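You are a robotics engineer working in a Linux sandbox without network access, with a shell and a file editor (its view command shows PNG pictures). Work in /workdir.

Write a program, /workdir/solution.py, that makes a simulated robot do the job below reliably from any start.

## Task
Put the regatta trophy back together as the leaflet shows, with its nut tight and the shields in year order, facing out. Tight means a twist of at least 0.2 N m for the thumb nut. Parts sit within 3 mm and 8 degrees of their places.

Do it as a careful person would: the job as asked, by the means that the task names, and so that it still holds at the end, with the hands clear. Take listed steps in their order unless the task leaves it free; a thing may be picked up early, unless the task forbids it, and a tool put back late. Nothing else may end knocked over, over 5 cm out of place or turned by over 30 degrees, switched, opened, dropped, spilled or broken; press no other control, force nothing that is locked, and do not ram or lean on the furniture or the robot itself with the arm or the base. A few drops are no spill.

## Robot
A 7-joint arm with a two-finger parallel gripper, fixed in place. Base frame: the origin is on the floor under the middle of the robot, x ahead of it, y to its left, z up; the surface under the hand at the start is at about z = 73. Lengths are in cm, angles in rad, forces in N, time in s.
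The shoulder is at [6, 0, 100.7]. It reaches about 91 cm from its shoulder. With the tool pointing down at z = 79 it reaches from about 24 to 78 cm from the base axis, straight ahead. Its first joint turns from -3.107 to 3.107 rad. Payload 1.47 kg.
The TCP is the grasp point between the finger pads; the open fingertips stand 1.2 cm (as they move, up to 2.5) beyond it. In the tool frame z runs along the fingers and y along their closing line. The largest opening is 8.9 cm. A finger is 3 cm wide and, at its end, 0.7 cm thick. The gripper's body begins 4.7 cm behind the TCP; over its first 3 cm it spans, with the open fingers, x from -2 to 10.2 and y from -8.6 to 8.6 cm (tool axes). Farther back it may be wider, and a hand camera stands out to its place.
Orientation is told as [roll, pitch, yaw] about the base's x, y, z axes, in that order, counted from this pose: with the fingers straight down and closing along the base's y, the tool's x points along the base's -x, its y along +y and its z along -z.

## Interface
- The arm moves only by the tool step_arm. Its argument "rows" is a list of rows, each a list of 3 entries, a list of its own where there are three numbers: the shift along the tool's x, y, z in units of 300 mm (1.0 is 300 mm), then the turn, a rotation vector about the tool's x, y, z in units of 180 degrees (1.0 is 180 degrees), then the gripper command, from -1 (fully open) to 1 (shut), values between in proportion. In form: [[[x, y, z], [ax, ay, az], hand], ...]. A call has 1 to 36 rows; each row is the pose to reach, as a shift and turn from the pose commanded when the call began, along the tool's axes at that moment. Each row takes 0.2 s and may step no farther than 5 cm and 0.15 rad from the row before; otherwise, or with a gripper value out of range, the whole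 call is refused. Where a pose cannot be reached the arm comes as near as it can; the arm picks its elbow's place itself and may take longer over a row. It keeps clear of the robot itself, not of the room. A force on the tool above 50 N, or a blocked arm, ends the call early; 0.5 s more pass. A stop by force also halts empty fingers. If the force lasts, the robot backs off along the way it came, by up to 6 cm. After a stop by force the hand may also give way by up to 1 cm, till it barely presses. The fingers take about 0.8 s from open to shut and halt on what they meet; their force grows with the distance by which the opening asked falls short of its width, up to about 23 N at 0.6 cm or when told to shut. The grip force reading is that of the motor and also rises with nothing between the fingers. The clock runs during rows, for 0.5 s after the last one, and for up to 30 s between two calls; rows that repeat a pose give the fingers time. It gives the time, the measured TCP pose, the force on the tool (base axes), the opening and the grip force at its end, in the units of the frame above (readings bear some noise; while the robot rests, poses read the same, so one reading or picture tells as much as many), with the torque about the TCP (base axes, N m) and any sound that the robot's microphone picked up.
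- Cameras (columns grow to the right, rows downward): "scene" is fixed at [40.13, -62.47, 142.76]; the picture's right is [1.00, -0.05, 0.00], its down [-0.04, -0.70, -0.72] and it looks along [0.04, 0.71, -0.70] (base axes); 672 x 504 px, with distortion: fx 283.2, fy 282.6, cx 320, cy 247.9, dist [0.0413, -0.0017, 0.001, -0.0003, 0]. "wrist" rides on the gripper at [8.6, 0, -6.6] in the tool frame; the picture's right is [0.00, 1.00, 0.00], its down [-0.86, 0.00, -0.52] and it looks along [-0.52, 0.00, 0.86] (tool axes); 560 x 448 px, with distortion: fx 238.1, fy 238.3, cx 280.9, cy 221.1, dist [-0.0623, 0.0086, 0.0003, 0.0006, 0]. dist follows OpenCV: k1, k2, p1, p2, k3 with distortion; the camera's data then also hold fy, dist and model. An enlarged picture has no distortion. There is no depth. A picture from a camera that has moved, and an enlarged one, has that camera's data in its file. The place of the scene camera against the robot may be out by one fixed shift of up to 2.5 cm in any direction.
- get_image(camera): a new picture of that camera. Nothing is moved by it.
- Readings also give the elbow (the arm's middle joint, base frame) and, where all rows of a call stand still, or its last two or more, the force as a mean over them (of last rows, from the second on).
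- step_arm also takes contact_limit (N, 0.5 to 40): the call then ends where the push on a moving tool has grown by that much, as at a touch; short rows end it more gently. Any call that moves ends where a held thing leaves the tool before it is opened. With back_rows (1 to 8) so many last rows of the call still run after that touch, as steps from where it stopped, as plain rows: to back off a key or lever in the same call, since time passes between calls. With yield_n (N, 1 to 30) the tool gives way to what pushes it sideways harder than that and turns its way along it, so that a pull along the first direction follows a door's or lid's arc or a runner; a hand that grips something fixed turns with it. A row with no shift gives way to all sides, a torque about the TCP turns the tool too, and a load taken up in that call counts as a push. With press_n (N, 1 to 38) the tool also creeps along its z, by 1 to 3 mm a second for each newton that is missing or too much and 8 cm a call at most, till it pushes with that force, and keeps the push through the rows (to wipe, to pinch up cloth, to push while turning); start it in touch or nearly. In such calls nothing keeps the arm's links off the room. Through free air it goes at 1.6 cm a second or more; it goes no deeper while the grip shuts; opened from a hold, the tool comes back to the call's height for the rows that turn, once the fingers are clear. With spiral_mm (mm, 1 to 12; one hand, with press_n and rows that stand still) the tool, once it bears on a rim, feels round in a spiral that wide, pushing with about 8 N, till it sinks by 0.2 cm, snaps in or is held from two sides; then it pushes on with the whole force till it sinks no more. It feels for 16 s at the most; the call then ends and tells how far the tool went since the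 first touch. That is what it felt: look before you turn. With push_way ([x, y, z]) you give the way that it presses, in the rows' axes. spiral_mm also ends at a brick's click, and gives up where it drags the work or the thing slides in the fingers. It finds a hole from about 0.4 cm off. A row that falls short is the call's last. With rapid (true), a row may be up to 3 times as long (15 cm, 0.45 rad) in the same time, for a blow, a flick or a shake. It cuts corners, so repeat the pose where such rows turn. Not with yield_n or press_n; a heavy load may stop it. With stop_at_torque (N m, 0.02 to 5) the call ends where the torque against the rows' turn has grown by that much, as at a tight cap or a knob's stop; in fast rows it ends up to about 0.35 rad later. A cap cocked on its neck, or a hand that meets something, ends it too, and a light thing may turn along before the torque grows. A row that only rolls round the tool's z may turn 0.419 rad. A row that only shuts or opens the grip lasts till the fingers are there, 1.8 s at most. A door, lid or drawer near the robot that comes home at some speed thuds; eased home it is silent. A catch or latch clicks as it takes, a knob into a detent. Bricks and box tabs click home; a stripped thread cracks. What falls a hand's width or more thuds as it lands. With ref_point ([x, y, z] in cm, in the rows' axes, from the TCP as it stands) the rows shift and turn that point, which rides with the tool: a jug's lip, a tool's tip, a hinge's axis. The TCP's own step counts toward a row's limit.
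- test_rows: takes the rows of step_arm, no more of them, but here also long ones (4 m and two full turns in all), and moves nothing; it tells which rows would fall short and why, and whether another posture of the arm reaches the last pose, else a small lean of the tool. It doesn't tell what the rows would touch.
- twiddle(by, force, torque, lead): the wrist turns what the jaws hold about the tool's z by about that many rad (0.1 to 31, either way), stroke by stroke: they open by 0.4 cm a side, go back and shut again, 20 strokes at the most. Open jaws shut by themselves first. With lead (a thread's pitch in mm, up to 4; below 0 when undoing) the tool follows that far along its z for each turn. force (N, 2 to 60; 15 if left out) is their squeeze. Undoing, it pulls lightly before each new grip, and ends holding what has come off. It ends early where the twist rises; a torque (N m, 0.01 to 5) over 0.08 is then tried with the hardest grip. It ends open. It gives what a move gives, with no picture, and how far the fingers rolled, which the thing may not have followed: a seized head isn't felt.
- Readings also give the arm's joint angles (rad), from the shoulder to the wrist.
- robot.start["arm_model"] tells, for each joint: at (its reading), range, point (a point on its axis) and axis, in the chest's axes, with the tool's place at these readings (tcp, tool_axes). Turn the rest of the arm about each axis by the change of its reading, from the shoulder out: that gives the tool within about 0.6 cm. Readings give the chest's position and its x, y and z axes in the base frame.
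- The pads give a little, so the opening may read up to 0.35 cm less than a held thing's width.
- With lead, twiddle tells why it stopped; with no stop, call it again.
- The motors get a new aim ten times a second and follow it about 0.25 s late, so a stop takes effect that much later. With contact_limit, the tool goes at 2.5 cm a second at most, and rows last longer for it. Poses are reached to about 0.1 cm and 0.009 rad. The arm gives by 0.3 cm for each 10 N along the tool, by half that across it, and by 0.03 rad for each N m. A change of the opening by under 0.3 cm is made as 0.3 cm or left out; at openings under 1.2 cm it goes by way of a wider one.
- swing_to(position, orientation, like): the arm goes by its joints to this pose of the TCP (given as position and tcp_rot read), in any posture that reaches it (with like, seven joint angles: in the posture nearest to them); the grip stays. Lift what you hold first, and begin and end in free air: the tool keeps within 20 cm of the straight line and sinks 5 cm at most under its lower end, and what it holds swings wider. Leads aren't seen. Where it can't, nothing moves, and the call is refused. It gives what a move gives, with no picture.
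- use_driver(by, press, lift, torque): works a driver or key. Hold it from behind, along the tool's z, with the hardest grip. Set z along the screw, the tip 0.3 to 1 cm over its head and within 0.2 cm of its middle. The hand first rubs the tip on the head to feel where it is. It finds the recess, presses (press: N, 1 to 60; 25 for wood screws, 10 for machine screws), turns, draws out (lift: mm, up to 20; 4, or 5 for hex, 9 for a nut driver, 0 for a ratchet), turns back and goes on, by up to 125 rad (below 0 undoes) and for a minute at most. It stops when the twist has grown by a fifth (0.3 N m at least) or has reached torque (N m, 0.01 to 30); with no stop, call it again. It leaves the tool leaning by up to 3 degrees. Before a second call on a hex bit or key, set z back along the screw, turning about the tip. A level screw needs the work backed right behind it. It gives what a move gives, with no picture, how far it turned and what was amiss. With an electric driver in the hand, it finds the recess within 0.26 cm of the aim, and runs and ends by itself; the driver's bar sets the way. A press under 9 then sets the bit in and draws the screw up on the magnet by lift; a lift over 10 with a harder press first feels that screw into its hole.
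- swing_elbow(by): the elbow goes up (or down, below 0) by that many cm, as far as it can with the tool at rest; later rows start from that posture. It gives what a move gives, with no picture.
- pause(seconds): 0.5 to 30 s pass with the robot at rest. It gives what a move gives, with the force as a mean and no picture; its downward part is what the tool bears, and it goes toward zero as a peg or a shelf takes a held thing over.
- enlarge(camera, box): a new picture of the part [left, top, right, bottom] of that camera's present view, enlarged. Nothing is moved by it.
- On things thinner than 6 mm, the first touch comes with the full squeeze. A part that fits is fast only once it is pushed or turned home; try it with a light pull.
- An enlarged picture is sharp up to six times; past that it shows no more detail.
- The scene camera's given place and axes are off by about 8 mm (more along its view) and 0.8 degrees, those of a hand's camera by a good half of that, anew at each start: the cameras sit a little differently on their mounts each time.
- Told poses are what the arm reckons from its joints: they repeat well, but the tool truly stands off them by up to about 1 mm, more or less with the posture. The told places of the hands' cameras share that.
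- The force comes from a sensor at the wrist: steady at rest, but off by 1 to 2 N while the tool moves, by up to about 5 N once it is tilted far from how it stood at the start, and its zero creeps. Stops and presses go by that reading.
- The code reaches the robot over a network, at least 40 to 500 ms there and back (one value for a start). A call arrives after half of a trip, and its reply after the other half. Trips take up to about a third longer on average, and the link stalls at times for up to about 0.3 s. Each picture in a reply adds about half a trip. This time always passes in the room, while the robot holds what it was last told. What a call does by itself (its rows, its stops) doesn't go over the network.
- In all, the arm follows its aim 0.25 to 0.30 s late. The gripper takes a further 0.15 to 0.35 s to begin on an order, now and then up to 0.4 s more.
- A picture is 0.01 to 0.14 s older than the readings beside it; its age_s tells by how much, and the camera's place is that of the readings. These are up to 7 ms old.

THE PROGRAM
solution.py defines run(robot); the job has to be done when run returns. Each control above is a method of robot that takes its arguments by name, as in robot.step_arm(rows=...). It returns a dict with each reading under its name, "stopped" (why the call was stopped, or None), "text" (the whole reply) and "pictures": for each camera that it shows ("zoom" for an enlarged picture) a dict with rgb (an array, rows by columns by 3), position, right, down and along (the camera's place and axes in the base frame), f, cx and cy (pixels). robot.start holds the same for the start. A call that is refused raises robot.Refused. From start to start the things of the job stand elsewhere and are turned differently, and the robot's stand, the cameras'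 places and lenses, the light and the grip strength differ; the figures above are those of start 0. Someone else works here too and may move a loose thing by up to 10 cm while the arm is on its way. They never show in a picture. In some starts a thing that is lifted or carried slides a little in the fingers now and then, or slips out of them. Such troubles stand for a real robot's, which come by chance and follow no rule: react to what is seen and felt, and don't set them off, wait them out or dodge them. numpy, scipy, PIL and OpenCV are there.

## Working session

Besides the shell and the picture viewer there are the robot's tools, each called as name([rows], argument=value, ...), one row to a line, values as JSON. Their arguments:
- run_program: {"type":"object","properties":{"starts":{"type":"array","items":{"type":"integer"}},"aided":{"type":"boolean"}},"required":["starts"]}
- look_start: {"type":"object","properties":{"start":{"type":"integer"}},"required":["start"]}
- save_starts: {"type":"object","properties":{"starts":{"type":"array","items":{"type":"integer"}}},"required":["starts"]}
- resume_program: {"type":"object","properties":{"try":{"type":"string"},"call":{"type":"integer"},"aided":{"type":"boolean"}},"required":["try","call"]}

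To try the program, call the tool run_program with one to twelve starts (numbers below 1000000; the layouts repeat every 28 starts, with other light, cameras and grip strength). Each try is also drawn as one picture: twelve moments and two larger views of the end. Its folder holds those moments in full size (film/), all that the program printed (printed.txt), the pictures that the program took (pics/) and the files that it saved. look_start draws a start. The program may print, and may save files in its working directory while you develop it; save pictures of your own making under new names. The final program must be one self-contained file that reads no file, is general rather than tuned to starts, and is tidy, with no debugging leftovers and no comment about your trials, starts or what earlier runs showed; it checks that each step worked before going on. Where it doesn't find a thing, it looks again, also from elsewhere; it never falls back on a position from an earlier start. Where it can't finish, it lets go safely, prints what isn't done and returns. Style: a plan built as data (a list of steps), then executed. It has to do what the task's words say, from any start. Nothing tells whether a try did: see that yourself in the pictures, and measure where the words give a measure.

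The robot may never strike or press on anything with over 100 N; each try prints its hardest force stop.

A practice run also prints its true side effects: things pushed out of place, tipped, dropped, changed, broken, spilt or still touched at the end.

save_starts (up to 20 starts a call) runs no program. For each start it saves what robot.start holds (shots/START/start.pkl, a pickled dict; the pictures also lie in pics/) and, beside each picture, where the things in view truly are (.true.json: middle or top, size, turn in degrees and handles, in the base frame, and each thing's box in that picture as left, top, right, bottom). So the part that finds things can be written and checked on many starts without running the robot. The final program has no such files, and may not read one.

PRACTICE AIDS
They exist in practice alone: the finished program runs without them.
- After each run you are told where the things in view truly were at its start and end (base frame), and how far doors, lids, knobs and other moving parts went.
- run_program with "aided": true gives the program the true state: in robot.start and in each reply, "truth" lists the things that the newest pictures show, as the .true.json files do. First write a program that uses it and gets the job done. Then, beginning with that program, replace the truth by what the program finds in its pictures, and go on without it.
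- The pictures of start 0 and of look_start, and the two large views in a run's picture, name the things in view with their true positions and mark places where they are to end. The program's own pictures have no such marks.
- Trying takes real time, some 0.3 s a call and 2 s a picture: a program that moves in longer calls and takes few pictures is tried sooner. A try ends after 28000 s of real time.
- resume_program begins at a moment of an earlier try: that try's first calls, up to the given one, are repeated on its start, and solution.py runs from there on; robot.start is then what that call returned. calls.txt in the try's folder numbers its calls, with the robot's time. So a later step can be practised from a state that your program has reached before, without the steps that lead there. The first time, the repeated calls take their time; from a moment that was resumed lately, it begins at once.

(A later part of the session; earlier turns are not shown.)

```bash
cd /workdir && cat src/h_job.py
```

```text
# ---------------------------------------------------------------- the job

Step = namedtuple("Step", "action part base seat stroke")  # the stroke is the way from first touch to the seat

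PLAN = [
    Step("slot", "blue shield", "plinth", upright(0.0, -4.5, 3.4), 1.2),  # 2017
    Step("slot", "white shield", "plinth", upright(-4.2, -4.5, 3.4), 1.2),  # 2016
    Step("slot", "red shield", "plinth", upright(-8.4, -4.5, 3.4), 1.2),  # 2015
    Step("slot", "yellow shield", "plinth", upright(4.2, -4.5, 3.4), 1.2),  # 2018
    Step("slot", "green shield", "plinth", upright(8.4, -4.5, 3.4), 1.2),  # 2019
    Step("thread", "round tier", "plinth", upright(0, 0.7, 3.4), 11.1),
    Step("thread", "bell foot", "plinth", upright(0, 0.7, 5.2), 9.3),
    Step("thread", "column", "plinth", upright(0, 0.7, 6.8), 7.7),
    Step("thread", "sea disc", "plinth", upright(0, 0.7, 9.4), 5.1),
    Step("thread", "hull", "plinth", upright(0, 0.7, 10.6), 3.9),
    Step("screw", "thumb nut", "plinth", upright(0, 0.7, 13.2), 1.3),
    Step("slot", "rudder", "hull", upright(7.6, 0, 2.6), 4.0),
    Step("slot", "mainsail", "hull", upright(-2.9, 0, 2.6), 2.2),
    Step("slot", "jib", "hull", upright(-6.0, 0, 2.6), 2.2),
]

# Where a part can be put: a seat on a base, or with no base a pose on the table.  The part is let
# go `short` above it, with the hand leaning by no more than `lean`.
Spot = namedtuple("Spot", "base seat stroke short lean", defaults=(0.0, 0.0, np.inf))

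HELD = (0.08, 0.04, 0.08, 0.01, 0.015, 0.015)  # slack of a part in the fingers
SLID = (0.2, 0.04, 0.2, 0.01, 0.06, 0.015)  # and of one that has slid in them
GAPS = (0.2, -0.05)  # the gap that the hand keeps from other things, and the one that it may make do with
TWIST, PITCH = 0.3, 1.0  # the nut's torque in N m, and its thread's lead in mm
ATTEMPTS = 10


def level(T):
    """A tool pose, rolled about the TCP till the fingers close along a level line, if they nearly do."""
    line = T[:3, 1]
    out = pose(turn=np.cross(line, unit(line * (1, 1, 0))) * (abs(line[2]) < 0.37)) @ T
    out[:3, 3] = T[:3, 3]
    return out


def spins(part):
    """The turns about its own z that leave a part the same."""
    return [upright(yaw=k * np.pi / 8) for k in range(16 if part.kind.round else 1)]


class Job:
    """Carries out the steps of the plan."""

    def __init__(self, robot):
        self.arm = Arm(robot)
        self.scout = Scout(self.arm)
        self.eye, self.things = self.scout.eye, self.scout.things
        self.hold = Frame()  # how far the held part is from where its grip would have it
        self.lost, self.hints = [], {}
        self.misses, self.tight = 0, False

    # ------------------------------------------------------------ choosing

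    def free_ground(self, part):
        """The two places on the table that are best for putting a part down."""
        grid = apply(self.things["leaflet"].pose,
                     [(x, y, 0) for x in range(-36, 31, 3) for y in range(-40, -15, 3)])
        taken = np.vstack([apply(thing.pose, thing.shape.points[::5])
                           for thing in self.arm.things if thing is not part])
        room = np.linalg.norm(grid[:, None, :2] - taken[:, :2], axis=2).min(1) - part.shape.radius
        merit = np.minimum(room, 8) - 0.2 * np.abs([self.arm.linkage.radius(point) - 50 for point in grid])
        first = grid[merit.argmax()]
        return first, grid[np.argmax(merit - 50 * (np.linalg.norm(grid - first, axis=1) < 10))]

    def spots(self, step):
        """Lists of spots for a part: first its seat, then others from which it can be taken anew."""
        part, base = self.things[step.part], self.things[step.base]

        def in_slot(holder, seat):
            return [Spot(holder, seat, step.stroke, short) for short in np.arange(0, step.stroke - 0.55, 0.3)]

        def on_table(rests):
            return [Spot(None, upright(*point[:2], TABLE, yaw) @ pose(-apply(rest, part.shape.middle) * (1, 1, 0))
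                         @ rest) for point in self.free_ground(part) for rest in rests
                    for yaw in np.arange(1 if part.kind.round and abs(rest[2, 2]) > 0.9 else 12) * np.pi / 6]

        def free(spot):
            T = Frame(spot.seat, spot.base).pose
            return max(gap_between(T, part.pose)) > 1 and all(
                distance_between(other.shape, other.pose, part.shape, T, 1.0) > 0.15
                for other in self.arm.things if other not in (part, spot.base))

        if step.action == "slot":
            holder, slots = (self.things["strip"], STRIP_SLOTS) if part.kind is SHIELD \
                else (self.things["block"], [RIG[part.name][1]])
            yield in_slot(base, step.seat)
            yield [spot for slot in slots for seat in (slot, slot @ HALF_TURN)
                   for spot in filter(free, in_slot(holder, seat))]
            yield list(filter(free, on_table(part.kind.rests)))
        else:
            yield [Spot(base, step.seat, step.stroke, lean=0.06 if step.action == "screw" else np.inf)]
            yield list(filter(free, on_table(part.kind.rests[:1])))
            yield list(filter(free, on_table(part.kind.rests[1:2])))

    def best_spot(self, part, spots, tool, width, least):
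        """The cheapest way to put a part down with the tool at this pose in its frame."""
        options = [(3 * spot.short, raised(Frame(spot.seat @ spin, spot.base).pose, spot.short) @ tool,
                    spot._replace(seat=spot.seat @ spin)) for spot in spots for spin in spins(part)]
        options = [option for option in options if awkwardness(option[1]) < option[2].lean]
        return self.arm.cheapest(options, opening(width), (part, inverse(tool)), least)

    def best_pick(self, part, grip, least):
        """The cheapest way to take a part with this grip."""
        options = [(grip.cost, level(part.pose @ spin @ grip.tool), spin @ grip.tool) for spin in spins(part)]
        return self.arm.cheapest(options, opening(grip.width), (part, inverse(grip.tool)), least)

    def choose_grip(self, step):
        """The grip that best serves both to take a part and to put it down, and the stance for taking it."""
        part = self.things[step.part]
        picks = {}
        for spots in self.spots(step):
            for least in GAPS:
                if least not in picks:
                    picks[least] = [(*self.best_pick(part, grip, least), grip) for grip in part.kind.grips]
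                lowest, choice = np.inf, None
                for cost, stance, tool, grip in sorted(picks[least], key=lambda pick: pick[0]):
                    if cost < lowest:
                        cost += self.best_spot(part, spots, grip.tool, grip.width, least)[0]
                    if cost < lowest:
                        lowest, choice = cost, (grip._replace(tool=tool), stance)
                if choice:
                    return choice
        raise Trouble(f"no grip on the {part.name} serves")

    def choose_spot(self, step, skip):
        """The best spot for the held part, but for the first `skip` lists of them, and the stance there."""
        part, hold = self.arm.cargo()
        for spots in list(self.spots(step))[skip:]:
            for least in GAPS:
                _, stance, spot = self.best_spot(part, spots, inverse(hold), self.arm.width, least)
                if stance:
                    return spot, stance
        raise Trouble(f"the {part.name} can be put nowhere")

    # ------------------------------------------------------------ taking

    def surround(self, part, grip, stance):
        """Brings the open fingers round a part, with a look at it before and after."""
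        arm, scout, eye = self.arm, self.scout, self.eye
        arm.set_jaws(opening(grip.width))
        arm.travel(stance)
        scout.confirm([eye.look(), eye.look(part.corners, 2.5)], part)
        tool = level(part.pose @ grip.tool)
        arm.reach(raised(tool, stance.rise))
        thin = not (part.standing or part.kind.round)  # taken with the fingertips just off the ground
        stopped = arm.move(raised(tool, -0.7 * thin), 0.2 if thin else 0.5, contact_limit=4 if thin else 6)
        if arm.hand.pose[2, 3] > tool[2, 3] + 0.5:
            scout.confirm([eye.look()], part)
            arm.refused.append(stance.angles)
            raise Trouble(f"the fingers did not get round the {part.name}: {stopped}")
        if stopped:
            arm.rise(0.1 + fingertips(grip.width) - fingertips(arm.width))
        scout.confirm([eye.look(part.corners, 2.5)], part, COARSE[1:])
        if np.linalg.norm((arm.hand.pose - part.pose @ grip.tool)[:2, 3]) > 0.5:
            raise Trouble(f"the {part.name} has shifted")

    def fetch(self, step):
        """Takes a part and lifts it clear."""
        arm, part = self.arm, self.things[step.part]
        grip, stance = self.choose_grip(step)
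        self.hints[part] = [(part.home, part.parent)] if part.parent else []
        self.surround(part, grip, stance)
        arm.load_width = grip.width
        arm.set_jaws(0.0)
        if not max(grip.width / 2, grip.width - 0.7) < arm.reading["width"] < grip.width + 0.4:
            raise Missing(part, "is not between the fingers")
        D = inverse(arm.hand.pose) @ part.pose @ grip.tool
        self.hold.put(pose((D[0, 3], 0, D[2, 3]), (0, turn_of(D)[1], 0)), arm.hand)
        part.put(inverse(grip.tool), self.hold)
        arm.load, arm.load_width, self.misses = part, arm.reading["width"], 0
        arm.reach(raised(arm.hand.pose, stance.rise), 1.0)
        self.refit_load(self.eye.look(part.corners, 1.0))

    def refit_load(self, view):
        """Finds how the part sits in the fingers; it may have slid down or turned in them."""
        part, hold, hand = self.arm.load, self.hold, self.arm.hand
        home = hold.home
        fit([(view, part)], {hold: HELD}, (0.2,) + FINE)
        best = view.support(part) + 0.03, home, hold.local
        if best[0] < 0.78:
            for slide in (0.0, 0.3, 0.6, 0.9):
                for turn in (0, -0.1, 0.1, -0.2, 0.2):
                    hold.put(pose(-slide * hand.pose[2, :3] * (1, 0, 1), (0, turn, 0)) @ home, hand)
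                    fit([(view, part)], {hold: SLID}, (0.3, 0.2) + FINE)
                    if view.support(part) > max(best[0], SEEN):
                        best = view.support(part), hold.local, hold.local
        _, hold.home, hold.local = best

    # ------------------------------------------------------------ putting

    def tool_over(self, spot, height, shift=(0, 0)):
        """The tool's pose with the held part this high over a spot."""
        goal = Frame(spot.seat @ upright(*shift), spot.base).pose
        return raised(goal, height) @ inverse(self.arm.cargo()[1])

    def offset(self, spot):
        """Where the held part is, from a spot on a base."""
        return (inverse(spot.base.pose @ spot.seat) @ self.arm.load.pose)[:3, 3]

    def line_up(self, spot, stance):
        """Brings the held part just over the mouth of a seat, by sight of both."""
        arm, scout, part, base = self.arm, self.scout, self.arm.load, spot.base.chain[-1]
        view = self.eye.look(np.vstack([base.corners, part.corners]), 1.0)
        scout.confirm([view], base)
        self.refit_load(view)
        arm.reach(self.tool_over(spot, spot.short + stance.rise))
        arm.reach(self.tool_over(spot, spot.stroke + 0.8), 0.5, contact_limit=6)
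        view = self.eye.look(part.corners, 3.5)
        scout.confirm([view], base, (0.25,) + FINE)
        self.refit_load(view)
        if arm.clearance(self.tool_over(spot, spot.short), opening(arm.width), skip=part, most=1.0) < GAPS[1] - 0.15:
            raise Trouble(f"the {part.name} has slid too far for this stance")
        arm.reach(self.tool_over(spot, spot.stroke + 0.3), 0.25, contact_limit=6)

    def insert(self, spot):
        """Lowers the held part into its seat, feeling round for the way where it sticks."""
        arm, shift = self.arm, (0, 0)
        stopped = arm.move(self.tool_over(spot, spot.stroke - 0.5), 0.12, contact_limit=7)
        for _ in range(3):
            if not stopped:
                arm.move(self.tool_over(spot, spot.short, shift), 0.25, contact_limit=7)
            if self.offset(spot)[2] < spot.short + 0.4:
                return
            arm.call("step_arm", rows=[[[0, 0, 0], [0, 0, 0], 1.0]] * 3, press_n=6, spiral_mm=3,
                     push_way=list(-arm.hand.pose[2, :3]))
            stopped, shift = None, self.offset(spot)[:2]
        if self.offset(spot)[2] > spot.short + 0.4:
            raise Trouble(f"the {arm.load.name} does not go in")

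    def tighten(self, nut):
        """Turns the nut between the fingers down its thread till it is tight."""
        arm = self.arm
        arm.load, arm.jaws, arm.load_width = None, 1.0, nut.kind.grips[0].width
        for _ in range(6):
            stopped = arm.call("twiddle", by=20, torque=TWIST, lead=PITCH)
            if stopped:
                break
        self.tight = "rose to the torque" in (stopped or "")

    def leave(self, part, spot, rise):
        """Lets go of a part, goes up, and looks whether it sits as it should."""
        arm, scout = self.arm, self.scout
        arm.load = None
        part.put(spot.seat, spot.base)
        arm.set_jaws(opening(arm.load_width))
        arm.reach(raised(arm.hand.pose, rise), 1.0)
        slack = {part: LET_GO} if spot.base else None
        scout.confirm([self.eye.look(part.corners, 2.5)], part, slack=slack)
        if spot.base and not self.sits(part, spot.seat):
            part.put(spot.seat, spot.base)
            scout.confirm(self.eye.look_round(part.middle, 24, part.corners, 3.0), part, slack=slack)
            if not self.sits(part, spot.seat):
                part.put(part.local, spot.base)

    def deliver(self, step, skip):
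        """Puts the held part in its seat or, if it cannot go there as it is held, down for a new grip."""
        arm, part = self.arm, self.arm.load
        spot, stance = self.choose_spot(step, skip)
        self.hints[part] += [(raised(spot.seat, height), spot.base) for height in {0.0, spot.stroke / 2}]
        arm.travel(stance)
        self.misses += 1
        if spot.base is None:
            self.refit_load(self.eye.look(part.corners, 1.0))
            arm.move(self.tool_over(spot, -0.3), 0.25, contact_limit=3)
        else:
            self.line_up(spot, stance)
            if step.action == "screw":
                arm.move(self.tool_over(spot, 0.0), 0.1, contact_limit=3)
                part.put(raised(spot.seat, self.offset(spot)[2]), spot.base)
                self.tighten(part)
            else:
                self.insert(spot)
        self.leave(part, spot, stance.rise)

    def retighten(self, step):
        """Takes hold of the nut where it sits on its stud, and turns it on."""
        part = self.things[step.part]
        grip = part.kind.grips[0]
        part.put(raised(step.seat, part.local[2, 3] - step.seat[2, 3]), part.parent)
        _, stance, tool = self.best_pick(part, grip, GAPS[1])
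        if not stance:
            raise Trouble("the nut is out of reach")
        self.surround(part, grip._replace(tool=tool), stance)
        self.tighten(part)
        self.leave(part, Spot(part.parent, step.seat), stance.rise)

    # ------------------------------------------------------------ checking

    @staticmethod
    def sits(part, seat):
        shift, turn = gap_between(seat, part.local)
        return shift < 0.28 and (np.arccos(min(part.local[2, 2], 1.0)) if part.kind.round else turn) < 0.13

    def done(self, step):
        part = self.things[step.part]
        return (part.parent is self.things[step.base] and part not in self.lost and self.sits(part, step.seat)
                and (self.tight or step.action != "screw"))

    def persist(self, task, attempts=ATTEMPTS):
        """Tries a task till it tells that it is done; after a mishap, backs off and finds what is missing."""
        shaken = False
        self.arm.refused.clear()
        for attempt in range(attempts):
            try:
                if shaken:
                    self.arm.retreat()
                shaken = False
                while self.lost:
                    self.scout.seek(self.lost[-1], self.hints.get(self.lost[-1], ()))
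                    self.lost.pop()
                if task(attempt):
                    return
            except Trouble as trouble:
                print(f"{trouble}; trying again")
                shaken = True
                if isinstance(trouble, Missing) and trouble.thing not in self.lost:
                    self.lost.append(trouble.thing)
        raise Defeat("too many attempts have failed")

    def advance(self, step):
        """Does what a step needs next.  Tells whether it is done."""
        part = self.things[step.part]
        if self.done(step):
            return True
        if step.action == "screw" and part.parent is self.things[step.base]:
            self.retighten(step)
        else:
            if not self.arm.load:
                self.fetch(step)
            self.deliver(step, int(self.misses >= 2))
        return self.done(step)

    def prepare(self):
        """Finds all things, and which shield is which."""
        self.persist(lambda attempt: self.scout.survey(*SWEEPS[attempt % len(SWEEPS)]), 6)
        self.persist(lambda _: self.scout.read_strip(), 4)

    def review(self):
        """Looks the whole trophy over, and puts back what has come out of its slot."""
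        plinth, steps = self.things["plinth"], [step for step in PLAN if step.action == "slot"]
        if not all(self.advance(step) for step in steps):
            return False
        whole = np.vstack([thing.corners for thing in self.scout.group(plinth)])
        views = self.eye.look_round(apply(plinth.pose, (0, 0, 12)), 38, whole, 1.0)
        self.scout.confirm(views, plinth)
        for part in (self.things[step.part] for step in steps):
            if support(views, [part]) < SEEN:
                self.scout.confirm(self.eye.look_round(part.middle, 28, part.corners, 3.0), part)
        return True

    def let_go(self):
        """Puts down what the hand holds, and takes the hand clear."""
        arm = self.arm
        steps = [step for step in PLAN if arm.load and step.part == arm.load.name]
        for task in ([arm.retreat] + [lambda: self.deliver(step, 1) for step in steps]
                     + [self.lower_load, arm.retreat, lambda: arm.rise(8)]):
            try:
                task()
            except Trouble as trouble:
                print(trouble)

    def lower_load(self):
        """Lowers a held part till it touches something, and opens the fingers."""
        arm, part = self.arm, self.arm.load
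        if part:
            arm.move(raised(arm.hand.pose, TABLE - part.corners[:, 2].min()), 0.5, contact_limit=4)
            part.put(part.pose)
            arm.load = None


def run(robot):
    job = Job(robot)
    try:
        job.prepare()
        for step in PLAN:
            job.persist(lambda _: job.advance(step))
        job.persist(lambda _: job.review(), 3)
    except Defeat as defeat:
        print(f"Stopping: {defeat}.")
        job.let_go()
    undone = [step.part for step in PLAN if not job.done(step)]
    print(f"Not done: {', '.join(undone)}." if undone else "The trophy is together.")
```

```bash
cd /workdir && cat dev_log.py mock.py lib.py
```

```text
# ---- development hooks
import pickle, time, traceback
DEV = {"n": 0, "truth": {}, "calls": 0}
np.set_printoptions(precision=3, suppress=True, linewidth=170)
def draw(v, things, gamma=0.75):
    im = ((v.rgb[..., ::-1] / 255.) ** gamma * 255).astype(np.uint8).copy()
    for t in things:
        pts, w, px, n = v.outline(t)
        if not len(px): continue
        r = max(1.2, 0.05 / v.pixel_size(pts.mean(0)))
        off, cl = v.edges_near(px, n, r)
        for p, o, c in zip(px, off, cl):
            cv2.circle(im, (int(round(p[0] * 16)), int(round(p[1] * 16))), 10, (0, 255, 0) if abs(o) < r and c > 0.4 else (255, 0, 255), -1, cv2.LINE_AA, 4)
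    return im
def state():
    job = DEV["job"]
    return dict(call=DEV["calls"], mount=job.eye.mount.local, hand=job.arm.hand.pose, width=job.arm.width, hold=(job.hold.home, job.hold.local),
                known=[t.name for t in job.arm.things], angles=job.arm.angles, load_width=job.arm.load_width, tight=job.tight,
                things={t.name: (t.home, t.local, getattr(t.parent, "name", None if t.parent is None else "hold")) for t in job.things.values()})
def log(word, views, things, extra=""):
    DEV["n"] += 1
    name = f"{DEV['n']:03d}_{word}_{things[0].name.split()[0]}"
    t = things[0]; ims = []
    for v in views:
        im = draw(v, things); cv2.putText(im, name, (4, 14), 0, 0.5, (0, 255, 255), 1); ims.append(cv2.resize(im, (560, 448)))
    if ims: cv2.imwrite(name + ".jpg", np.hstack(ims[:3]))
    offs = [np.array(x["centre"]) - t.middle for v in views[-1:] for x in v.truth or [] if t.name.split()[-1] in x["name"] or t.name in x["name"]]
    if offs: extra += f" true-off {min(offs, key=np.linalg.norm).round(1)}"
    print(" ", name, "c", DEV["calls"], [round(support(views, [x]), 2) for x in things[:1] + things[:1][0].chain[1:][-1:] if isinstance(x, Thing)], extra)
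    pickle.dump(dict(state(), views=[(v.pic, v.told_hand, v.width, v.truth) for v in views]), open(name + ".pkl", "wb"))
def delta(f):
    D = inverse(f.home) @ f.local; return f"{D[:3,3].round(2)} {np.degrees(turn_of(D)).round(1)}"
class Spy:
    def __init__(s, r): s.r = r; s.start = r.start; s.Refused = r.Refused; s.take(r.start)
    def take(s, rep):
        cur = {}
        for t in rep.get("truth") or []: cur.setdefault(t["name"], []).append(t)
        for n, ts in cur.items():
            old = DEV["truth"].get(n); held = DEV.get("job") and DEV["job"].arm.load
            if old and n != "year shield" and np.linalg.norm(np.subtract(old[0]["centre"], ts[0]["centre"])) > 0.45 and not (held and (held.name.split()[-1] in n or held.name in n)):
                print("   MOVED", n, old[0]["centre"], ts[0]["centre"], old[0]["yaw"], ts[0]["yaw"], ts[0]["tilt"], "call", DEV["calls"])
        DEV["truth"].update(cur); DEV["last_truth"] = rep.get("truth")
        if rep.get("pictures"): DEV["pic"] = list(rep["pictures"].values())[0]
    def __getattr__(s, name):
        def call(**kw):
            try: rep = getattr(s.r, name)(**kw)
            except s.Refused as e: print("   REFUSED", name, str(e)[:150]); raise
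            finally: DEV["calls"] += 1
            s.take(rep)
            if rep["stopped"] or name == "twiddle" or "press_n" in kw or "heard" in rep["text"]:
                print("   ", name, "c", DEV["calls"], rep["position"], rep["ft_force"], "w", rep["width"], "spiral" * ("press_n" in kw), (rep["stopped"] or "")[:70], [l for l in rep["text"].split("\n") if l.startswith("heard")] or "")
            return rep
        return call
def wrap_method(cls, name, after=None, before=None):
    f = getattr(cls, name)
    def g(self, *a, **k):
        if before: before(self, *a, **k)
        try: out = f(self, *a, **k)
        except (Trouble, Defeat) as e:
            if after: after(self, e, *a, **k)
            raise
        if after: after(self, out, *a, **k)
        return out
    setattr(cls, name, g)
def on_look(eye, v, *a, **k):
    if isinstance(v, View): v.pic, v.told_hand, v.width, v.truth = DEV["pic"], eye.arm.hand.pose, eye.arm.width, DEV["last_truth"]
wrap_method(Eye, "look", on_look)
wrap_method(Scout, "confirm", lambda s, out, views, thing, *a, **k: log("MISS" if out else "conf", views, [thing] + [t for t in s.group(thing.chain[-1]) if t is not thing], delta(thing) if thing.parent else ""))
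wrap_method(Job, "refit_load", lambda j, out, view: log("held", [view], [j.arm.load], delta(j.hold) + f" w{j.arm.reading['width']}" + (f" home {j.hold.home[:3,3].round(2)} {np.degrees(turn_of(j.hold.home)).round(1)}" if gap_between(j.hold.home, np.eye(4))[0] > 0.25 or gap_between(j.hold.home, np.eye(4))[1] > 0.04 else "")))
def on_rank(s, out, views, thing, places):
    keep = thing.home, thing.local, thing.parent; thing.put(*out[0][1:])
    vs = sorted(views, key=lambda v: -v.outline(thing)[1].sum())
    log("rank", vs, s.group(thing), str([(round(m, 2), *Frame(T, p).pose[:3, 3].round(1).tolist(), round(T[2, 2], 1), p and p.name) for m, T, p in out[:3]]).replace("np.float64", ""))
    thing.home, thing.local, thing.parent = keep
wrap_method(Scout, "rank", on_rank)
wrap_method(Scout, "single_out", lambda s, out, thing, *a: print("  single_out", thing.name, out, thing.pose[:3, 3].round(1), thing.pose[2, :3].round(2)))
wrap_method(Scout, "calibrate", lambda s, out: print("  calibrated", out, delta(s.eye.mount), "c", DEV["calls"]))
def before_read(s, views, shields):
    for sh in shields: print("   face", sh.local[:3, 3].round(1), [f and (f[0] is not None and f[0].round(2).tolist(), round(float(f[1]), 3)) for f in (v.face(sh) for v in views)])
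wrap_method(Scout, "read_shields", before=before_read)
def lean(T): return round(float(np.degrees(np.arccos(min(1, -T[2, 2])))) * (1 if T[2, 0] > -0.01 else -1))
wrap_method(Job, "choose_grip", lambda j, out, step: isinstance(out, tuple) and print("  grip w", out[0].width, "lean", lean(out[1].tool), "cost", round(out[1].cost, 2), "rise", out[1].rise, out[1].angles.round(1)))
wrap_method(Job, "choose_spot", lambda j, out, step, skip: isinstance(out, tuple) and print("  spot", out[0].base and out[0].base.name, out[0].seat[:3, 3].round(1), round(out[0].seat[2, 2], 1), "short", out[0].short, "lean", lean(out[1].tool), "cost", round(out[1].cost, 2), "rise", out[1].rise, out[1].angles.round(1)))
wrap_method(Job, "insert", lambda j, out, spot: j.arm.load and print("   inserted", j.offset(spot).round(2), j.arm.reading["ft_force"]))
wrap_method(Job, "advance", before=lambda j, step: j.done(step) or print(step.part, "c", DEV["calls"], "t", j.arm.reading["clock"], "cpu", round(time.process_time())))
wrap_method(Job, "__init__", lambda j, out, robot: DEV.update(job=j))
clean_run = run
def front_view(job):
    plinth = job.things["plinth"]
    if plinth in job.arm.things and any(job.eye.visit(apply(plinth.pose, (0, -4.5, 5)), d, yaw_of(plinth.pose) + 1.57, (-0.2, -0.4, 0)) for d in (26, 32, 38)):
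        v = job.eye.look(np.vstack([s.corners for s in job.scout.shields]), 2.0); job.scout.confirm([v], plinth); before_read(job.scout, [v], job.scout.shields)
        cv2.imwrite("front.png", v.rgb[..., ::-1])
def run(robot):
    try:
        clean_run(Spy(robot))
        if "front" in DEVOPT: front_view(DEV["job"])
    except Exception: traceback.print_exc(file=__import__("sys").stdout)
    print("END c", DEV["calls"], "t", DEV["job"].arm.reading["clock"], "cpu", round(time.process_time())); print(" " * 3000)
DEVOPT = {"front"}
"""crude stand-in for the robot: python mock.py layout [name:rest ...] (drops in flight), [move:name]"""
import sys, os
from lib import *
from t7 import setup
COL={'plinth':(70,35,25),'leaflet':(220,215,200),'block':(190,140,80),'strip':(190,140,80),'hull':(225,220,210),'sea disc':(35,110,100),'round tier':(45,40,36),'bell foot':(200,180,155),
 'column':(50,58,105),'thumb nut':(200,143,52),'rudder':(200,143,52),'mainsail':(230,225,210),'jib':(150,30,30),'red shield':(160,47,28),'white shield':(220,183,152),'blue shield':(65,65,105),'yellow shield':(210,142,17),'green shield':(75,103,41)}
FACES={}
def faces(shape):
    if shape not in FACES:
        out=[]
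        for pts in shape.corners:
            h=ConvexHull(pts); out.append((pts,h.simplices,h.equations[:,:3]))
        FACES[shape]=out
    return FACES[shape]
MARKS={'plinth':[oblong(4.2*i,-4.5,1.24,0.36,3.4) for i in range(-2,3)],'hull':[oblong(x,0,a,b,2.6) for x,a,b in((-6.0,0.85,0.26),(-2.9,0.76,0.26),(0,0.48,0.48),(7.6,0.85,0.26))],'leaflet':[apply(SHEET,oblong(12.6,4.75,6.5,3.4,0))]}
class Mock(FakeRobot):
    def __init__(s,layout,events=(),seed=0):
        super().__init__(layout); job,_=setup(layout); s.w=job.things; s.L=job.arm.linkage; s.T=job.arm.hand.pose; s.q=job.arm.angles; s.width=8.89; s.held=None; s.t=0
        s.rng=np.random.default_rng(seed); s.on_tool=job.eye.on_tool; s.err=pose((0.3,-0.3,0.5),(0.005,-0.004,0.006)); s.events=list(events); s.hand=Frame(s.T); s.pic0=s.start['pictures']['wrist']
        for sh,slot in zip(job.scout.shields,s.rng.permutation(5)): sh.put(STRIP_SLOTS[slot]@(HALF_TURN if s.rng.random()<0.5 else np.eye(4)),s.w['strip'])
    def rep(s,stopped=None):
        s.hand.put(s.T); s.t+=1
        return dict(clock=s.t,position=list(s.T[:3,3].round(2)),tcp_rot=list(Rotation.from_matrix((s.T@DOWNWARD)[:3,:3]).as_euler('xyz')),width=s.width,stopped=stopped,text='',ft_force=[0,0,0],**{'joint angles':list(s.q)})
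    def go(s,T):
        s.T=T; s.hand.put(T); q=s.L.solve(T,s.q[2],s.q); s.q=s.q if q is None else q
    def swing_to(s,position,orientation,like):
        T=pose(position); T[:3,:3]=Rotation.from_euler('xyz',orientation).as_matrix(); s.q=np.array(like); s.go(T@DOWNWARD)
        for e in s.events[:1]:
            if e[0]=='move' and np.linalg.norm(s.w[e[1]].middle-s.T[:3,3])<e[2]:
                t=s.w[e[1]]; t.put(pose((*e[3],0))@t.pose); s.events.pop(0); print('## moved',e)
            if e[0]=='drop' and s.held and s.held.name==e[1]:
                p=s.held; s.held=None; s.width=0; s.events.pop(0); rest=p.kind.rests[e[2]]
                for _ in range(500):
                    T=upright(*(s.T[:2,3]+s.rng.uniform(-9,9,2)),TABLE,s.rng.uniform(0,6.3))@rest
                    if all(distance_between(o.shape,o.pose,p.shape,T,2)>0.3 for o in s.w.values() if o is not p) and not any(o.shape.hides(T[None,:3,3],T[:3,3]+50*UP).any() for o in []): break
                p.put(T); print('## dropped',e,T[:3,3]); return s.rep('the held thing left the tool')
        return s.rep()
    def low(s):
        pts=[apply(s.T,fingers(round(s.width,1)).vertices)]+([s.held.corners] if s.held else []); z=np.vstack(pts)[:,2].min()-TABLE
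        if s.held and s.held.name=='thumb nut' and np.linalg.norm(s.held.pose[:2,3]-apply(s.w['plinth'].pose,(0,0.7,0))[:2])<1: z=s.held.pose[2,3]-TABLE-13.9
        return z
    def step_arm(s,rows,contact_limit=None,**k):
        assert 1<=len(rows)<=36; T0=s.T; prev=np.zeros(6)
        for sh,tu,g in rows:
            cur=np.r_[np.array(sh)*30,np.array(tu)*np.pi]; assert np.linalg.norm((cur-prev)[:3])<=5 and np.linalg.norm((cur-prev)[3:])<=0.15 and -1<=g<=1; prev=cur
        s.go(T0@pose(cur[:3],cur[3:])); stopped=None
        if s.low()<-0.03 and cur.any(): stopped='force'; s.go(raised(s.T,-s.low()))
        want=0.07+4.44*(1-g)
        if g==1 and not s.held:
            best=None
            for p in s.w.values():
                if not p.kind.grips: continue
                q=np.vstack([p.shape.points*f+p.shape.corners[-1].mean(0)*(1-f) for f in (1,0.8,0.6,0.4)]); q=apply(inverse(s.T)@p.pose,q); tip=fingertips(max(s.width-1.4,0.3))
                q=q[(abs(q[:,0])<1.6)&(abs(q[:,1])<s.width/2+0.1)&(q[:,2]<tip)&(q[:,2]>tip-3.9)]
                if len(q) and (best is None or len(q)>len(best[1])): best=p,q
            s.width=0
            if best: s.held=best[0]; s.width=round(float(np.ptp(best[1][:,1])),2); s.held.put(pose((0,-(best[1][:,1].max()+best[1][:,1].min())/2,0))@inverse(s.T)@s.held.pose,s.hand)
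        elif g<1:
            s.width=min(want,8.89)
            if s.held: s.release()
        return s.rep(stopped)
    def release(s):
        p,s.held=s.held,None; T=p.pose; p.put(T)
        seats=[(s.w[st.base],st.seat) for st in PLAN if st.part==p.name]+[(s.w['strip'],x) for x in STRIP_SLOTS]+[(s.w['block'],x[1]) for x in RIG.values()]
        for b,seat in seats:
            D=inverse(b.pose@seat)@T
            if np.hypot(*D[:2,3])<0.4 and abs(D[2,3])<3 and D[2,2]>0.98:
                print('## seated',p.name,D[:3,3].round(2)); p.put(seat@(HALF_TURN if D[0,0]<0 else np.eye(4)),b); return
        print('## put down',p.name,T[:3,3].round(1),T[2,:3].round(2),round(p.corners[:,2].min()-TABLE,2))
    def twiddle(s,**k):
        if not s.held: s.step_arm([[[0,0,0],[0,0,0],1]])
        s.release(); s.width=3.3; return s.rep('the twist at the wrist rose to the torque asked for')
    def render(s,f,cx,cy):
        told=s.T@s.on_tool; cam=told@s.err; back=inverse(cam); im=np.zeros((896,1120,3),np.uint8); im[:]=(130,90,55); items=[]; light=unit(np.array([0.3,0.5,0.8]))
        def px(P):
            q=apply(back,P); return (((q[...,:2]/np.maximum(q[...,2:],0.5)*f+(cx,cy))*2+0.5).clip(-2e4,2e4)*16).round().astype(np.int32)
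        for name,shape,T,col in [(t.name,t.shape,t.pose,COL[t.name]) for t in s.w.values()]+[('f',fingers(round(s.width,1)),s.T,(25,25,25))]:
            for k,(pts,simp,nor) in enumerate(faces(shape)):
                P=apply(T,pts); key=P[:,2].min()+0.01*P[:,2].max()
                if name=='plinth' and k: key=P[:,2].min()-0.1
                if 'shield' in name or name in RIG: key=T[2,3]+0.1-(2 if P[:,2].max()<T[2,3]+0.05 and s.w[name] is not s.held and T[2,2]>0.9 else 0)*5
                if name=='f': key=300
                items.append((key,name,k,P,simp,nor@T[:3,:3].T,col,T))
        for _,name,k,P,simp,nor,col,T in sorted(items,key=lambda i:i[0]):
            if apply(back,P)[:,2].max()<1: continue
            Q=px(P)
            for tri,n in zip(simp,nor):
                if n@(cam[:3,3]-P[tri[0]])>0: cv2.fillConvexPoly(im,Q[tri],[c*(0.62+0.38*n@light) for c in col],cv2.LINE_8,4)
            if k==0:
                kind=s.w[name].kind if name!='f' else None; marks=MARKS.get(name,[])
                if kind and kind.round:
                    top=kind.shape.vertices[:,2].max(); e=apply(inverse(T),cam[:3,3])[2]; marks=[circle(0.33 if 'nut' in name else 0.62,top if e>top else 0)]
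                if 'shield' in name and apply(inverse(T),cam[:3,3])[1]<0: marks=[np.array([(x,-0.2,1.8),(x+0.2,-0.2,1.8),(x+0.2,-0.2,2.5),(x,-0.2,2.5)]) for x in (-0.9,-0.4,0.1,0.6)]
                for m in marks: cv2.fillConvexPoly(im,px(apply(T,m)),(8,8,8) if sum(col)>200 or name=='plinth' else (120,80,50),cv2.LINE_8,4)
        im=cv2.resize(im,(560,448),interpolation=cv2.INTER_AREA)
        return dict(rgb=im,position=told[:3,3],right=told[:3,0],down=told[:3,1],along=told[:3,2],f=f,cx=cx,cy=cy)
    def get_image(s,camera): p=s.pic0; return dict(stopped=None,text='',pictures={'wrist':s.render(p['f'],p['cx'],p['cy'])})
    def enlarge(s,camera,box):
        p=s.pic0; k=560/(box[2]-box[0]); return dict(stopped=None,text='',pictures={'zoom':s.render(p['f']*k,(p['cx']-box[0])*k,(p['cy']-box[1])*k)})
if __name__=='__main__':
    g={}; src=''.join(open(f).read() for f in sorted(glob.glob('/workdir/src/[a-z]_*.py')))+open('/workdir/dev_log.py').read()
    layout=int(sys.argv[1]); ev=eval(sys.argv[2]) if len(sys.argv)>2 else []; m=Mock(layout,ev)
    d=f'/workdir/tmp/mock{layout}'; os.system(f'rm -rf {d}; mkdir -p {d}'); os.chdir(d); open('s.py','w').write(src); exec(compile(src,d+'/s.py','exec'),g)
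    g['run'](m)
    for st in PLAN:
        p=m.w[st.part]
        if p.parent is not m.w[st.base] or not (p.kind.round or gap_between(p.local,st.seat)[1]<0.1): print('## WRONG',st.part)
import glob, pickle, os, time, json, sys
for f in sorted(glob.glob('/workdir/src/[a-z]_*.py')):
    if 'h_job' in f and os.environ.get('NOJOB'): continue
    exec(compile(open(f).read(),f,'exec'))
from montage import montage
np.set_printoptions(precision=3,suppress=True,linewidth=170)
def load(f): return pickle.load(open(f,'rb'))
def draw(v,things,scale=1.0,gamma=0.75):
    im=((v.rgb[...,::-1]/255.)**gamma*255).astype(np.uint8)
    im=cv2.resize(im,None,fx=scale,fy=scale,interpolation=cv2.INTER_CUBIC)
    for t in things:
        pts,w,px,n=v.outline(t)
        if not len(px): continue
        r=max(1.2,0.05/v.pixel_size(pts.mean(0)))
        off,cl=v.edges_near(px,n,r)
        for p,o,c in zip(px,off,cl):
            q=(p+0.5)*scale-0.5
            cv2.circle(im,(int(round(q[0]*16)),int(round(q[1]*16))),10,(0,255,0) if abs(o)<r and c>0.4 else (255,0,255),-1,cv2.LINE_AA,4)
    return im
class FakeRobot:
    class Refused(Exception): pass
    def __init__(s,start): s.start=load(f'/workdir/shots/{start%28}/start.pkl'); s.start.setdefault('stopped',None)
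NAMES={'plinth':'trophy plinth','round tier':'round tier','bell foot':'bell foot','column':'column','sea disc':'sea disc','thumb nut':'thumb nut','hull':'boat hull'}
def truth_of(s):
    tr={}
    for f in glob.glob(f'/workdir/shots/{s%28}/pics/*.true.json'):
        cur={}
        for t in json.load(open(f))['things']: cur.setdefault(t['name'],[]).append(t)
        for n,v in cur.items():
            if len(v)>=len(tr.get(n,[])): tr[n]=v
    for f in glob.glob(f'/workdir/runs/015_start*/truth.pkl'):
        if int(f.split('_start')[1].split('/')[0])%28==s%28:
            for n,v in load(f).items(): tr.setdefault(n,v)
    T=lambda n:upright(*tr[n][0]['centre'][:2],TABLE,np.radians(tr[n][0]['yaw']))
    out={k:T(n) for k,n in NAMES.items() if n in tr}
    if 'hull' in out: out['hull']=out['hull']@upright(0.73)
    out['block']=T('rudder')@upright(-0.14,3.05); ys=tr['year shield']
    out['strip']=T('shield strip') if 'shield strip' in tr else upright(*np.mean([y['centre'][:2] for y in ys],0),TABLE,np.radians(ys[0]['yaw']))
    if 'leaflet' in tr: out['leaflet']=T('leaflet')
    elif os.path.exists(f'/workdir/runs/014_start{s%28}/true.pkl'): out['leaflet']=load(f'/workdir/runs/014_start{s%28}/true.pkl')['leaflet']
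    return out,tr
def sweeps(s,mount,things=(),key='pic'):
    ds=[load(f'/workdir/runs/015_start{s}/sweep{k}.pkl') for k in range(7)]
    return [View(d[key],mount,[(fingers(d['width']),d['hand'])],things) for d in ds]
SW=[122,123,135,113,120,127,131,114,124,139,125]
```

```bash
cd /workdir && grep -n "##\|trying\|Stop\|Not done\|together" tmp/a.txt | head -40; echo ------; grep -n "##\|trying\|Stop\|Not done\|together" tmp/b.txt | head -40; grep -n -A14 "^mainsail" tmp/a.txt | head -40
```

```text
32:## seated blue shield [ 0.01  0.04 -0.  ]
46:## seated white shield [ 0.04  0.   -0.03]
51:the red shield is not where it was; trying again
56:a shield's face does not show; trying again
76:## put down red shield [29.4 49.8 77.5] [-0.16  0.01  0.99] 3.12
90:## put down red shield [29.4 50.  78.7] [-0.15  0.    0.99] 4.36
93:the red shield is not where it was; trying again
100:the red shield is not where it was; trying again
107:the red shield is not where it was; trying again
122:the red shield is not where it was; trying again
137:the red shield is not where it was; trying again
143:a shield's face does not show; trying again
150:the red shield is not where it was; trying again
151:Stopping: too many attempts have failed.
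152:Not done: red shield, yellow shield, green shield, round tier, bell foot, column, sea disc, hull, thumb nut, rudder, mainsail, jib.
161:## WRONG red shield
162:## WRONG yellow shield
163:## WRONG green shield
164:## WRONG round tier
165:## WRONG bell foot
166:## WRONG column
167:## WRONG sea disc
168:## WRONG hull
169:## WRONG thumb nut
170:## WRONG rudder
171:## WRONG mainsail
172:## WRONG jib
------
4:## moved ('move', 'plinth', 22, (-4, -5))
6:the pictures of the plinth do not agree; trying again
38:## seated blue shield [-0.11 -0.07  1.03]
52:## seated white shield [-0.   -0.02 -0.  ]
60:## dropped ('drop', 'red shield', 0) [32.809 12.108 73.2  ]
62:the red shield has slipped out of the fingers; trying again
76:## put down red shield [ 4.7 55.3 73.4] [ 0.01 -1.   -0.07] 0.0
90:## seated red shield [-0.21 -0.26  0.07]
103:## seated red shield [ 0.02 -0.01  0.03]
116:## seated yellow shield [-0.03 -0.02 -0.02]
129:## seated green shield [ 0.   -0.02 -0.  ]
137:## dropped ('drop', 'round tier', 1) [11.172 70.031 75.9  ]
139:the round tier has slipped out of the fingers; trying again
151:## put down round tier [ 9.2 61.2 75.9] [-1. -0.  0.] 0.0
164:## seated round tier [ 0.   -0.01  0.01]
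172:## dropped ('drop', 'bell foot', 2) [35.407 60.598 74.6  ]
174:the bell foot has slipped out of the fingers; trying again
180:## moved ('move', 'column', 15, (-5, -5))
187:## put down bell foot [ 9.3 61.2 75.3] [0. 1. 0.] 0.0
200:## seated bell foot [-0.    0.03  0.02]
205:the column is not where it was; trying again
220:## seated column [-0.01 -0.   -0.  ]
233:## seated sea disc [-0.02 -0.    0.03]
247:## seated hull [-0.04  0.01  0.03]
260:## seated thumb nut [-0.    0.01  0.7 ]
269:## dropped ('drop', 'rudder', 1) [51.452 19.137 73.634]
271:the rudder has slipped out of the fingers; trying again
284:## put down rudder [ 7.6 48.9 73.6] [0.15 0.98 0.08] 0.0
298:## seated rudder [0.01 0.03 0.33]
311:## seated mainsail [-0.06 -0.02 -0.02]
313:the mainsail is not where it was; trying again
328:no grip on the mainsail serves; trying again
330:no grip on the mainsail serves; trying again
332:no grip on the mainsail serves; trying again
334:no grip on the mainsail serves; trying again
336:no grip on the mainsail serves; trying again
338:no grip on the mainsail serves; trying again
340:no grip on the mainsail serves; trying again
342:no grip on the mainsail serves; trying again
344:no grip on the mainsail serves; trying again
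```

```bash
cd /workdir && sed -n 1,62p tmp/a.txt | cut -c1-220; echo ....; sed -n 300,328p tmp/b.txt | cut -c1-220
```

```text
  001_rank_plinth c 23 [0.83] [(0.87, 36.6, 43.4, 73.0, (1.0), None), (0.54, 36.6, 43.3, 73.0, (1.0), None), (0.5, 34.9, 47.2, 73.0, (1.0), None)]
  002_rank_leaflet c 23 [0.97] [(0.97, 50.2, 62.3, 73.0, (1.0), None), (0.37, 44.2, 68.8, 73.0, (1.0), None), (0.34, 40.1, 73.0, 73.0, (1.0), None)]
  003_rank_block c 23 [0.8] [(0.81, 52.2, 22.1, 73.0, (1.0), None), (0.37, 52.3, 22.1, 73.0, (1.0), None), (0.28, 50.6, 23.8, 73.0, (1.0), None)]
  calibrated None [ 0.3  -0.3   0.53] [ 0.3 -0.2  0.3] c 48
  004_rank_strip c 48 [0.79] [(0.81, 35.0, 19.1, 73.1, (1.0), None), (0.81, 35.0, 19.1, 73.1, (1.0), None), (0.68, 39.1, 15.3, 73.1, (1.0), None)]
  005_rank_strip c 56 [0.94] [(0.92, 35.0, 19.1, 73.1, (1.0), None), (0.92, 35.0, 19.1, 73.1, (1.0), None), (0.76, 30.8, 22.8, 73.1, (1.0), None)]
  single_out strip True [35.  19.1 73.1] [0. 0. 1.]
  006_rank_hull c 56 [0.92] [(0.93, 15.2, 40.1, 73.1, (1.0), None), (0.62, 16.6, 38.1, 73.1, (1.0), None), (0.51, 17.8, 36.5, 73.1, (1.0), None)]
  007_rank_sea c 56 [0.89] [((0.9), 12.2, 58.5, 73.1, (1.0), None), ((0.35), 25.6, 59.1, 73.1, (1.0), None), ((0.33), -4.9, 63.2, 73.1, (1.0), None)]
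  008_rank_round c 56 [0.8] [((0.8), -4.6, 62.9, 73.1, (1.0), None), ((0.31), 25.9, 58.6, 73.1, (1.0), None), ((0.27), 2.2, 46.3, 73.1, (1.0), None)]
  009_rank_bell c 56 [0.81] [((0.81), 25.6, 59.1, 73.1, (1.0), None), ((0.15), 2.0, 47.8, 73.1, (1.0), None), ((0.15), 6.4, 47.7, 73.1, (1.0), None)]
  010_rank_column c 56 [0.84] [((0.84), 2.3, 47.8, 73.1, (1.0), None), ((0.24), 4.2, 45.7, 73.1, (1.0), None), ((0.16), 11.0, 77.8, 73.1, (1.0), None)]
  011_rank_thumb c 56 [0.92] [((0.92), 10.5, 78.4, 73.1, (1.0), None), ((0.38), -6.3, 62.8, 73.1, (1.0), None), ((0.36), 10.1, 46.8, 73.1, (1.0), None)]
  012_conf_strip c 59 [0.85] 
  013_conf_strip c 63 [0.94] 
   face [-11.2  -0.    2. ] [([0.18, -0.18], -0.06), ([0.18, -0.17], -0.595)]
   face [-5.6  0.   2. ] [([0.0, 0.44], -0.06), ([0.0, 0.42], -0.303)]
   face [0. 0. 2.] [([1.15, -0.42], 0.761), ([1.06, -0.41], 0.06)]
   face [5.6 0.  2. ] [([-0.29, -0.85], -0.06), ([-0.27, -0.78], -0.413)]
   face [11.2 -0.   2. ] [([0.38, -1.88], -0.06), ([0.36, -1.64], -0.585)]
blue shield c 63 t 45 cpu 34
  grip w 0.4 lean 35 cost 0.66 rise 4.5 [ 0.2  0.2  0.   2.3  0.5  1.2 -2.6]
  014_conf_blue c 70 [0.95, 0.93] [-0.01 -0.01  0.  ] [-0.1  0.1 -0.1]
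  015_conf_blue c 73 [0.93, 0.92] [ 0.   -0.01  0.  ] [-0.3  0.2 -0.2]
  016_held_blue c 76 [0.82] [-0.06  0.01  0.05] [ 0.5 -0.   0.9] w0.39
  spot plinth [ 0.  -4.5  3.4] 1.0 short 0.0 lean 35 cost 0.84 rise 6.0 [ 0.8  0.1  0.   2.3  1.   0.7 -1.9]
  017_conf_plinth c 81 [0.91] 
  018_held_blue c 81 [0.75] [-0.02 -0.    0.01] [ 0.3 -0.2  0.7] w0.39
  019_conf_plinth c 84 [0.94] 
  020_held_blue c 84 [0.77] [-0.03  0.01  0.03] [ 0.4 -0.   0.8] w0.39
   inserted [-0.01  0.    0.01] [0, 0, 0]
## seated blue shield [ 0.01  0.04 -0.  ]
  021_conf_blue c 90 [0.96, 0.96] [0.02 0.01 0.49] [ 0.1 -3.4  0.1]
  022_conf_blue c 98 [0.95, 0.95] [-0.    0.    0.03] [ 0. -0. -0.]
white shield c 98 t 71 cpu 36
  grip w 0.4 lean 0 cost 0.04 rise 4.5 [ 0.3 -0.   0.   2.5  0.   0.7 -2.1]
  023_conf_white c 104 [0.91, 0.94] [-0.01 -0.    0.01] [-0.1  0.1 -0.3]
  024_conf_white c 107 [0.88, 0.5] [ 0.   -0.17 -0.  ] [-0.1 -0.1  3.3]
  025_held_white c 110 [0.79] [-0.09 -0.    0.08] [0.1 0.1 0.6] w0.39
  spot plinth [-4.2 -4.5  3.4] 1.0 short 0.0 lean 0 cost 0.02 rise 4.5 [ 1.1  0.3  0.   2.   0.   0.8 -0.9]
  026_conf_plinth c 116 [0.91] 
  027_held_white c 116 [0.7] [-0.02  0.    0.02] [ 0.  -0.1  0.4] w0.39
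  028_conf_plinth c 119 [0.93] 
  029_held_white c 119 [0.72] [-0.04  0.    0.04] [ 0.  -0.   0.5] w0.39
   inserted [ 0. -0.  0.] [0, 0, 0]
## seated white shield [ 0.04  0.   -0.03]
  030_conf_white c 125 [0.94, 0.95] [-0.04  0.    0.06] [-0.1  0.1  0.1]
red shield c 125 t 91 cpu 38
  grip w 0.4 lean 0 cost 0.03 rise 4.5 [ 0.6 -0.1  0.   2.6  0.   0.6  1.4]
  031_MISS_red c 132 [0.0, 0.01] [0. 0. 0.] [0. 0. 0.]
the red shield is not where it was; trying again
  032_rank_red c 141 [0.86] [(0.86, 35.8, 33.5, 73.2, (-0.0), None), (0.68, 45.8, 35.4, 73.2, (-0.0), None), (0.49, 43.9, 9.3, 73.2, (-0.0), None)]
  033_rank_red c 150 [0.83] [(0.84, 35.9, 33.6, 73.2, (-0.0), None), (0.39, 34.9, 31.6, 73.2, (-0.0), None), (0.39, 34.9, 31.6, 73.2, (-0.0), None)]
   face [35.9 33.6 73. ] [None, None]
  single_out red shield a shield's face does not show [35.9 33.6 73. ] [-0.02 -1.   -0.08]
a shield's face does not show; trying again
  034_rank_red c 160 [0.64] [(0.64, 39.9, 12.0, 73.2, (-0.0), None), (0.57, 38.2, 13.5, 73.2, (-0.0), None), (0.46, 35.4, 18.5, 75.3, (-0.0), None)]
  035_rank_red c 169 [0.17] [(0.18, 40.4, 12.3, 73.2, (-0.0), None), (0.13, 38.6, 13.7, 73.2, (-0.0), None), (0.11, 39.7, 11.3, 73.2, (-0.0), None)]
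  036_rank_red c 177 [0.23] [(0.24, 40.3, 12.4, 73.2, (-0.0), None), (0.19, 39.7, 11.4, 73.2, (-0.0), None), (0.14, 38.6, 13.9, 73.2, (-0.0), None)]
  037_rank_red c 186 [0.22, 0.0] [(0.27, 35.4, 19.7, 74.6, (1.0), 'strip'), (0.14, 35.3, 18.6, 75.3, (-0.0), None), (0.14, 35.3, 18.6, 75.3, (-0.0), None)]
  single_out red shield False [34.9 19.1 74.4] [-0.02  0.1   0.99]
  038_rank_red c 210 [0.8, 0.8] [(0.85, 34.9, 19.1, 75.0, (1.0), 'strip'), (0.61, 9.9, 44.0, 73.3, (-0.0), None), (0.61, 9.9, 44.0, 73.3, (-0.0), None)]
....
mainsail c 723 t 534 cpu 130
  grip w 0.3 lean 0 cost 0.03 rise 9.0 [0.5 0.5 0.  1.3 0.  1.3 1.4]
  166_conf_mainsail c 730 [0.86, 0.93] [0.   0.03 0.  ] [ 0.2  0.2 -0.1]
  167_conf_mainsail c 733 [0.78, 0.93] [0.01 0.11 0.01] [ 0.6 -0.5 -0.5]
  168_held_mainsail c 736 [0.75] [0.01 0.02 0.  ] [ 0.   0.  -0.2] w0.41
  spot hull [-2.9  0.   2.6] 1.0 short 0.0 lean -1 cost 0.04 rise 9.0 [0.9 0.1 0.  1.7 0.  1.4 1.5]
  169_conf_plinth c 739 [0.87] 
  170_held_mainsail c 739 [0.72] [0.   0.01 0.  ] [0.1 0.1 0.1] w0.41
  171_conf_plinth c 742 [0.91] 
  172_held_mainsail c 742 [0.71] [ 0.01  0.02 -0.01] [0.1 0.1 0.1] w0.41
   inserted [ 0.01 -0.    0.  ] [0, 0, 0]
## seated mainsail [-0.06 -0.02 -0.02]
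  173_MISS_mainsail c 748 [0.42, 0.84] [0. 0. 0.] [0. 0. 0.]
the mainsail is not where it was; trying again
  174_rank_mainsail c 756 [0.4, 0.82] [(0.45, 36.9, 40.2, 85.9, (1.0), 'hull'), (0.45, 36.9, 40.2, 86.4, (1.0), 'hull'), (0.4, 53.3, 36.7, 73.4, (-0.0), None)]
  175_rank_mainsail c 764 [0.35, 0.79] [(0.4, 36.9, 40.1, 86.2, (1.0), 'hull'), (0.39, 37.0, 40.1, 85.5, (1.0), 'hull'), (0.18, 40.3, 43.4, 76.8, (-0.0), None)]
  single_out mainsail False [36.9 40.2 86.2] [0.01 0.03 1.  ]
  176_rank_mainsail c 787 [0.55, 0.82] [(0.6, 36.9, 40.2, 86.2, (1.0), 'hull'), (0.55, 36.8, 40.1, 87.5, (1.0), 'hull'), (0.54, 53.6, 36.8, 73.4, (-0.0), None)]
  177_rank_mainsail c 796 [0.35, 0.79] [(0.4, 36.9, 40.2, 86.1, (1.0), 'hull'), (0.31, 36.9, 40.1, 87.2, (1.0), 'hull')]
  178_rank_mainsail c 804 [0.3, 0.8] [(0.35, 36.9, 40.2, 86.1, (1.0), 'hull'), (0.31, 36.9, 40.1, 87.1, (1.0), 'hull')]
  179_rank_mainsail c 812 [0.38] [(0.41, 53.3, 36.6, 73.4, (-0.0), None), (0.32, 52.1, 35.1, 73.4, (-0.0), None), (0.28, 52.7, 29.2, 77.8, (-0.0), None)]
  single_out mainsail False [53.2 36.7 73.3] [-0.03 -1.   -0.02]
  180_rank_mainsail c 835 [0.76, 0.88] [(0.82, 36.9, 40.2, 86.2, (1.0), 'hull'), (0.65, 36.9, 40.1, 87.0, (1.0), 'hull'), (0.54, 38.8, 30.0, 76.8, (-0.0), None)]
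  181_rank_mainsail c 844 [0.29, 0.79] [(0.34, 36.9, 40.2, 86.1, (1.0), 'hull'), (0.33, 36.9, 40.1, 86.9, (1.0), 'hull')]
  182_rank_mainsail c 852 [0.28, 0.8] [(0.33, 36.9, 40.1, 86.8, (1.0), 'hull'), (0.32, 36.9, 40.2, 86.1, (1.0), 'hull')]
  183_rank_mainsail c 860 [0.68] [(0.68, 42.9, 23.7, 73.4, (-0.0), None), (0.43, 42.0, 27.5, 73.4, (-0.0), None), (0.4, 44.2, 25.7, 73.4, (-0.0), None)]
  single_out mainsail True [42.9 23.7 73.4] [-0.03  1.   -0.01]
mainsail c 860 t 634 cpu 162
no grip on the mainsail serves; trying again
```

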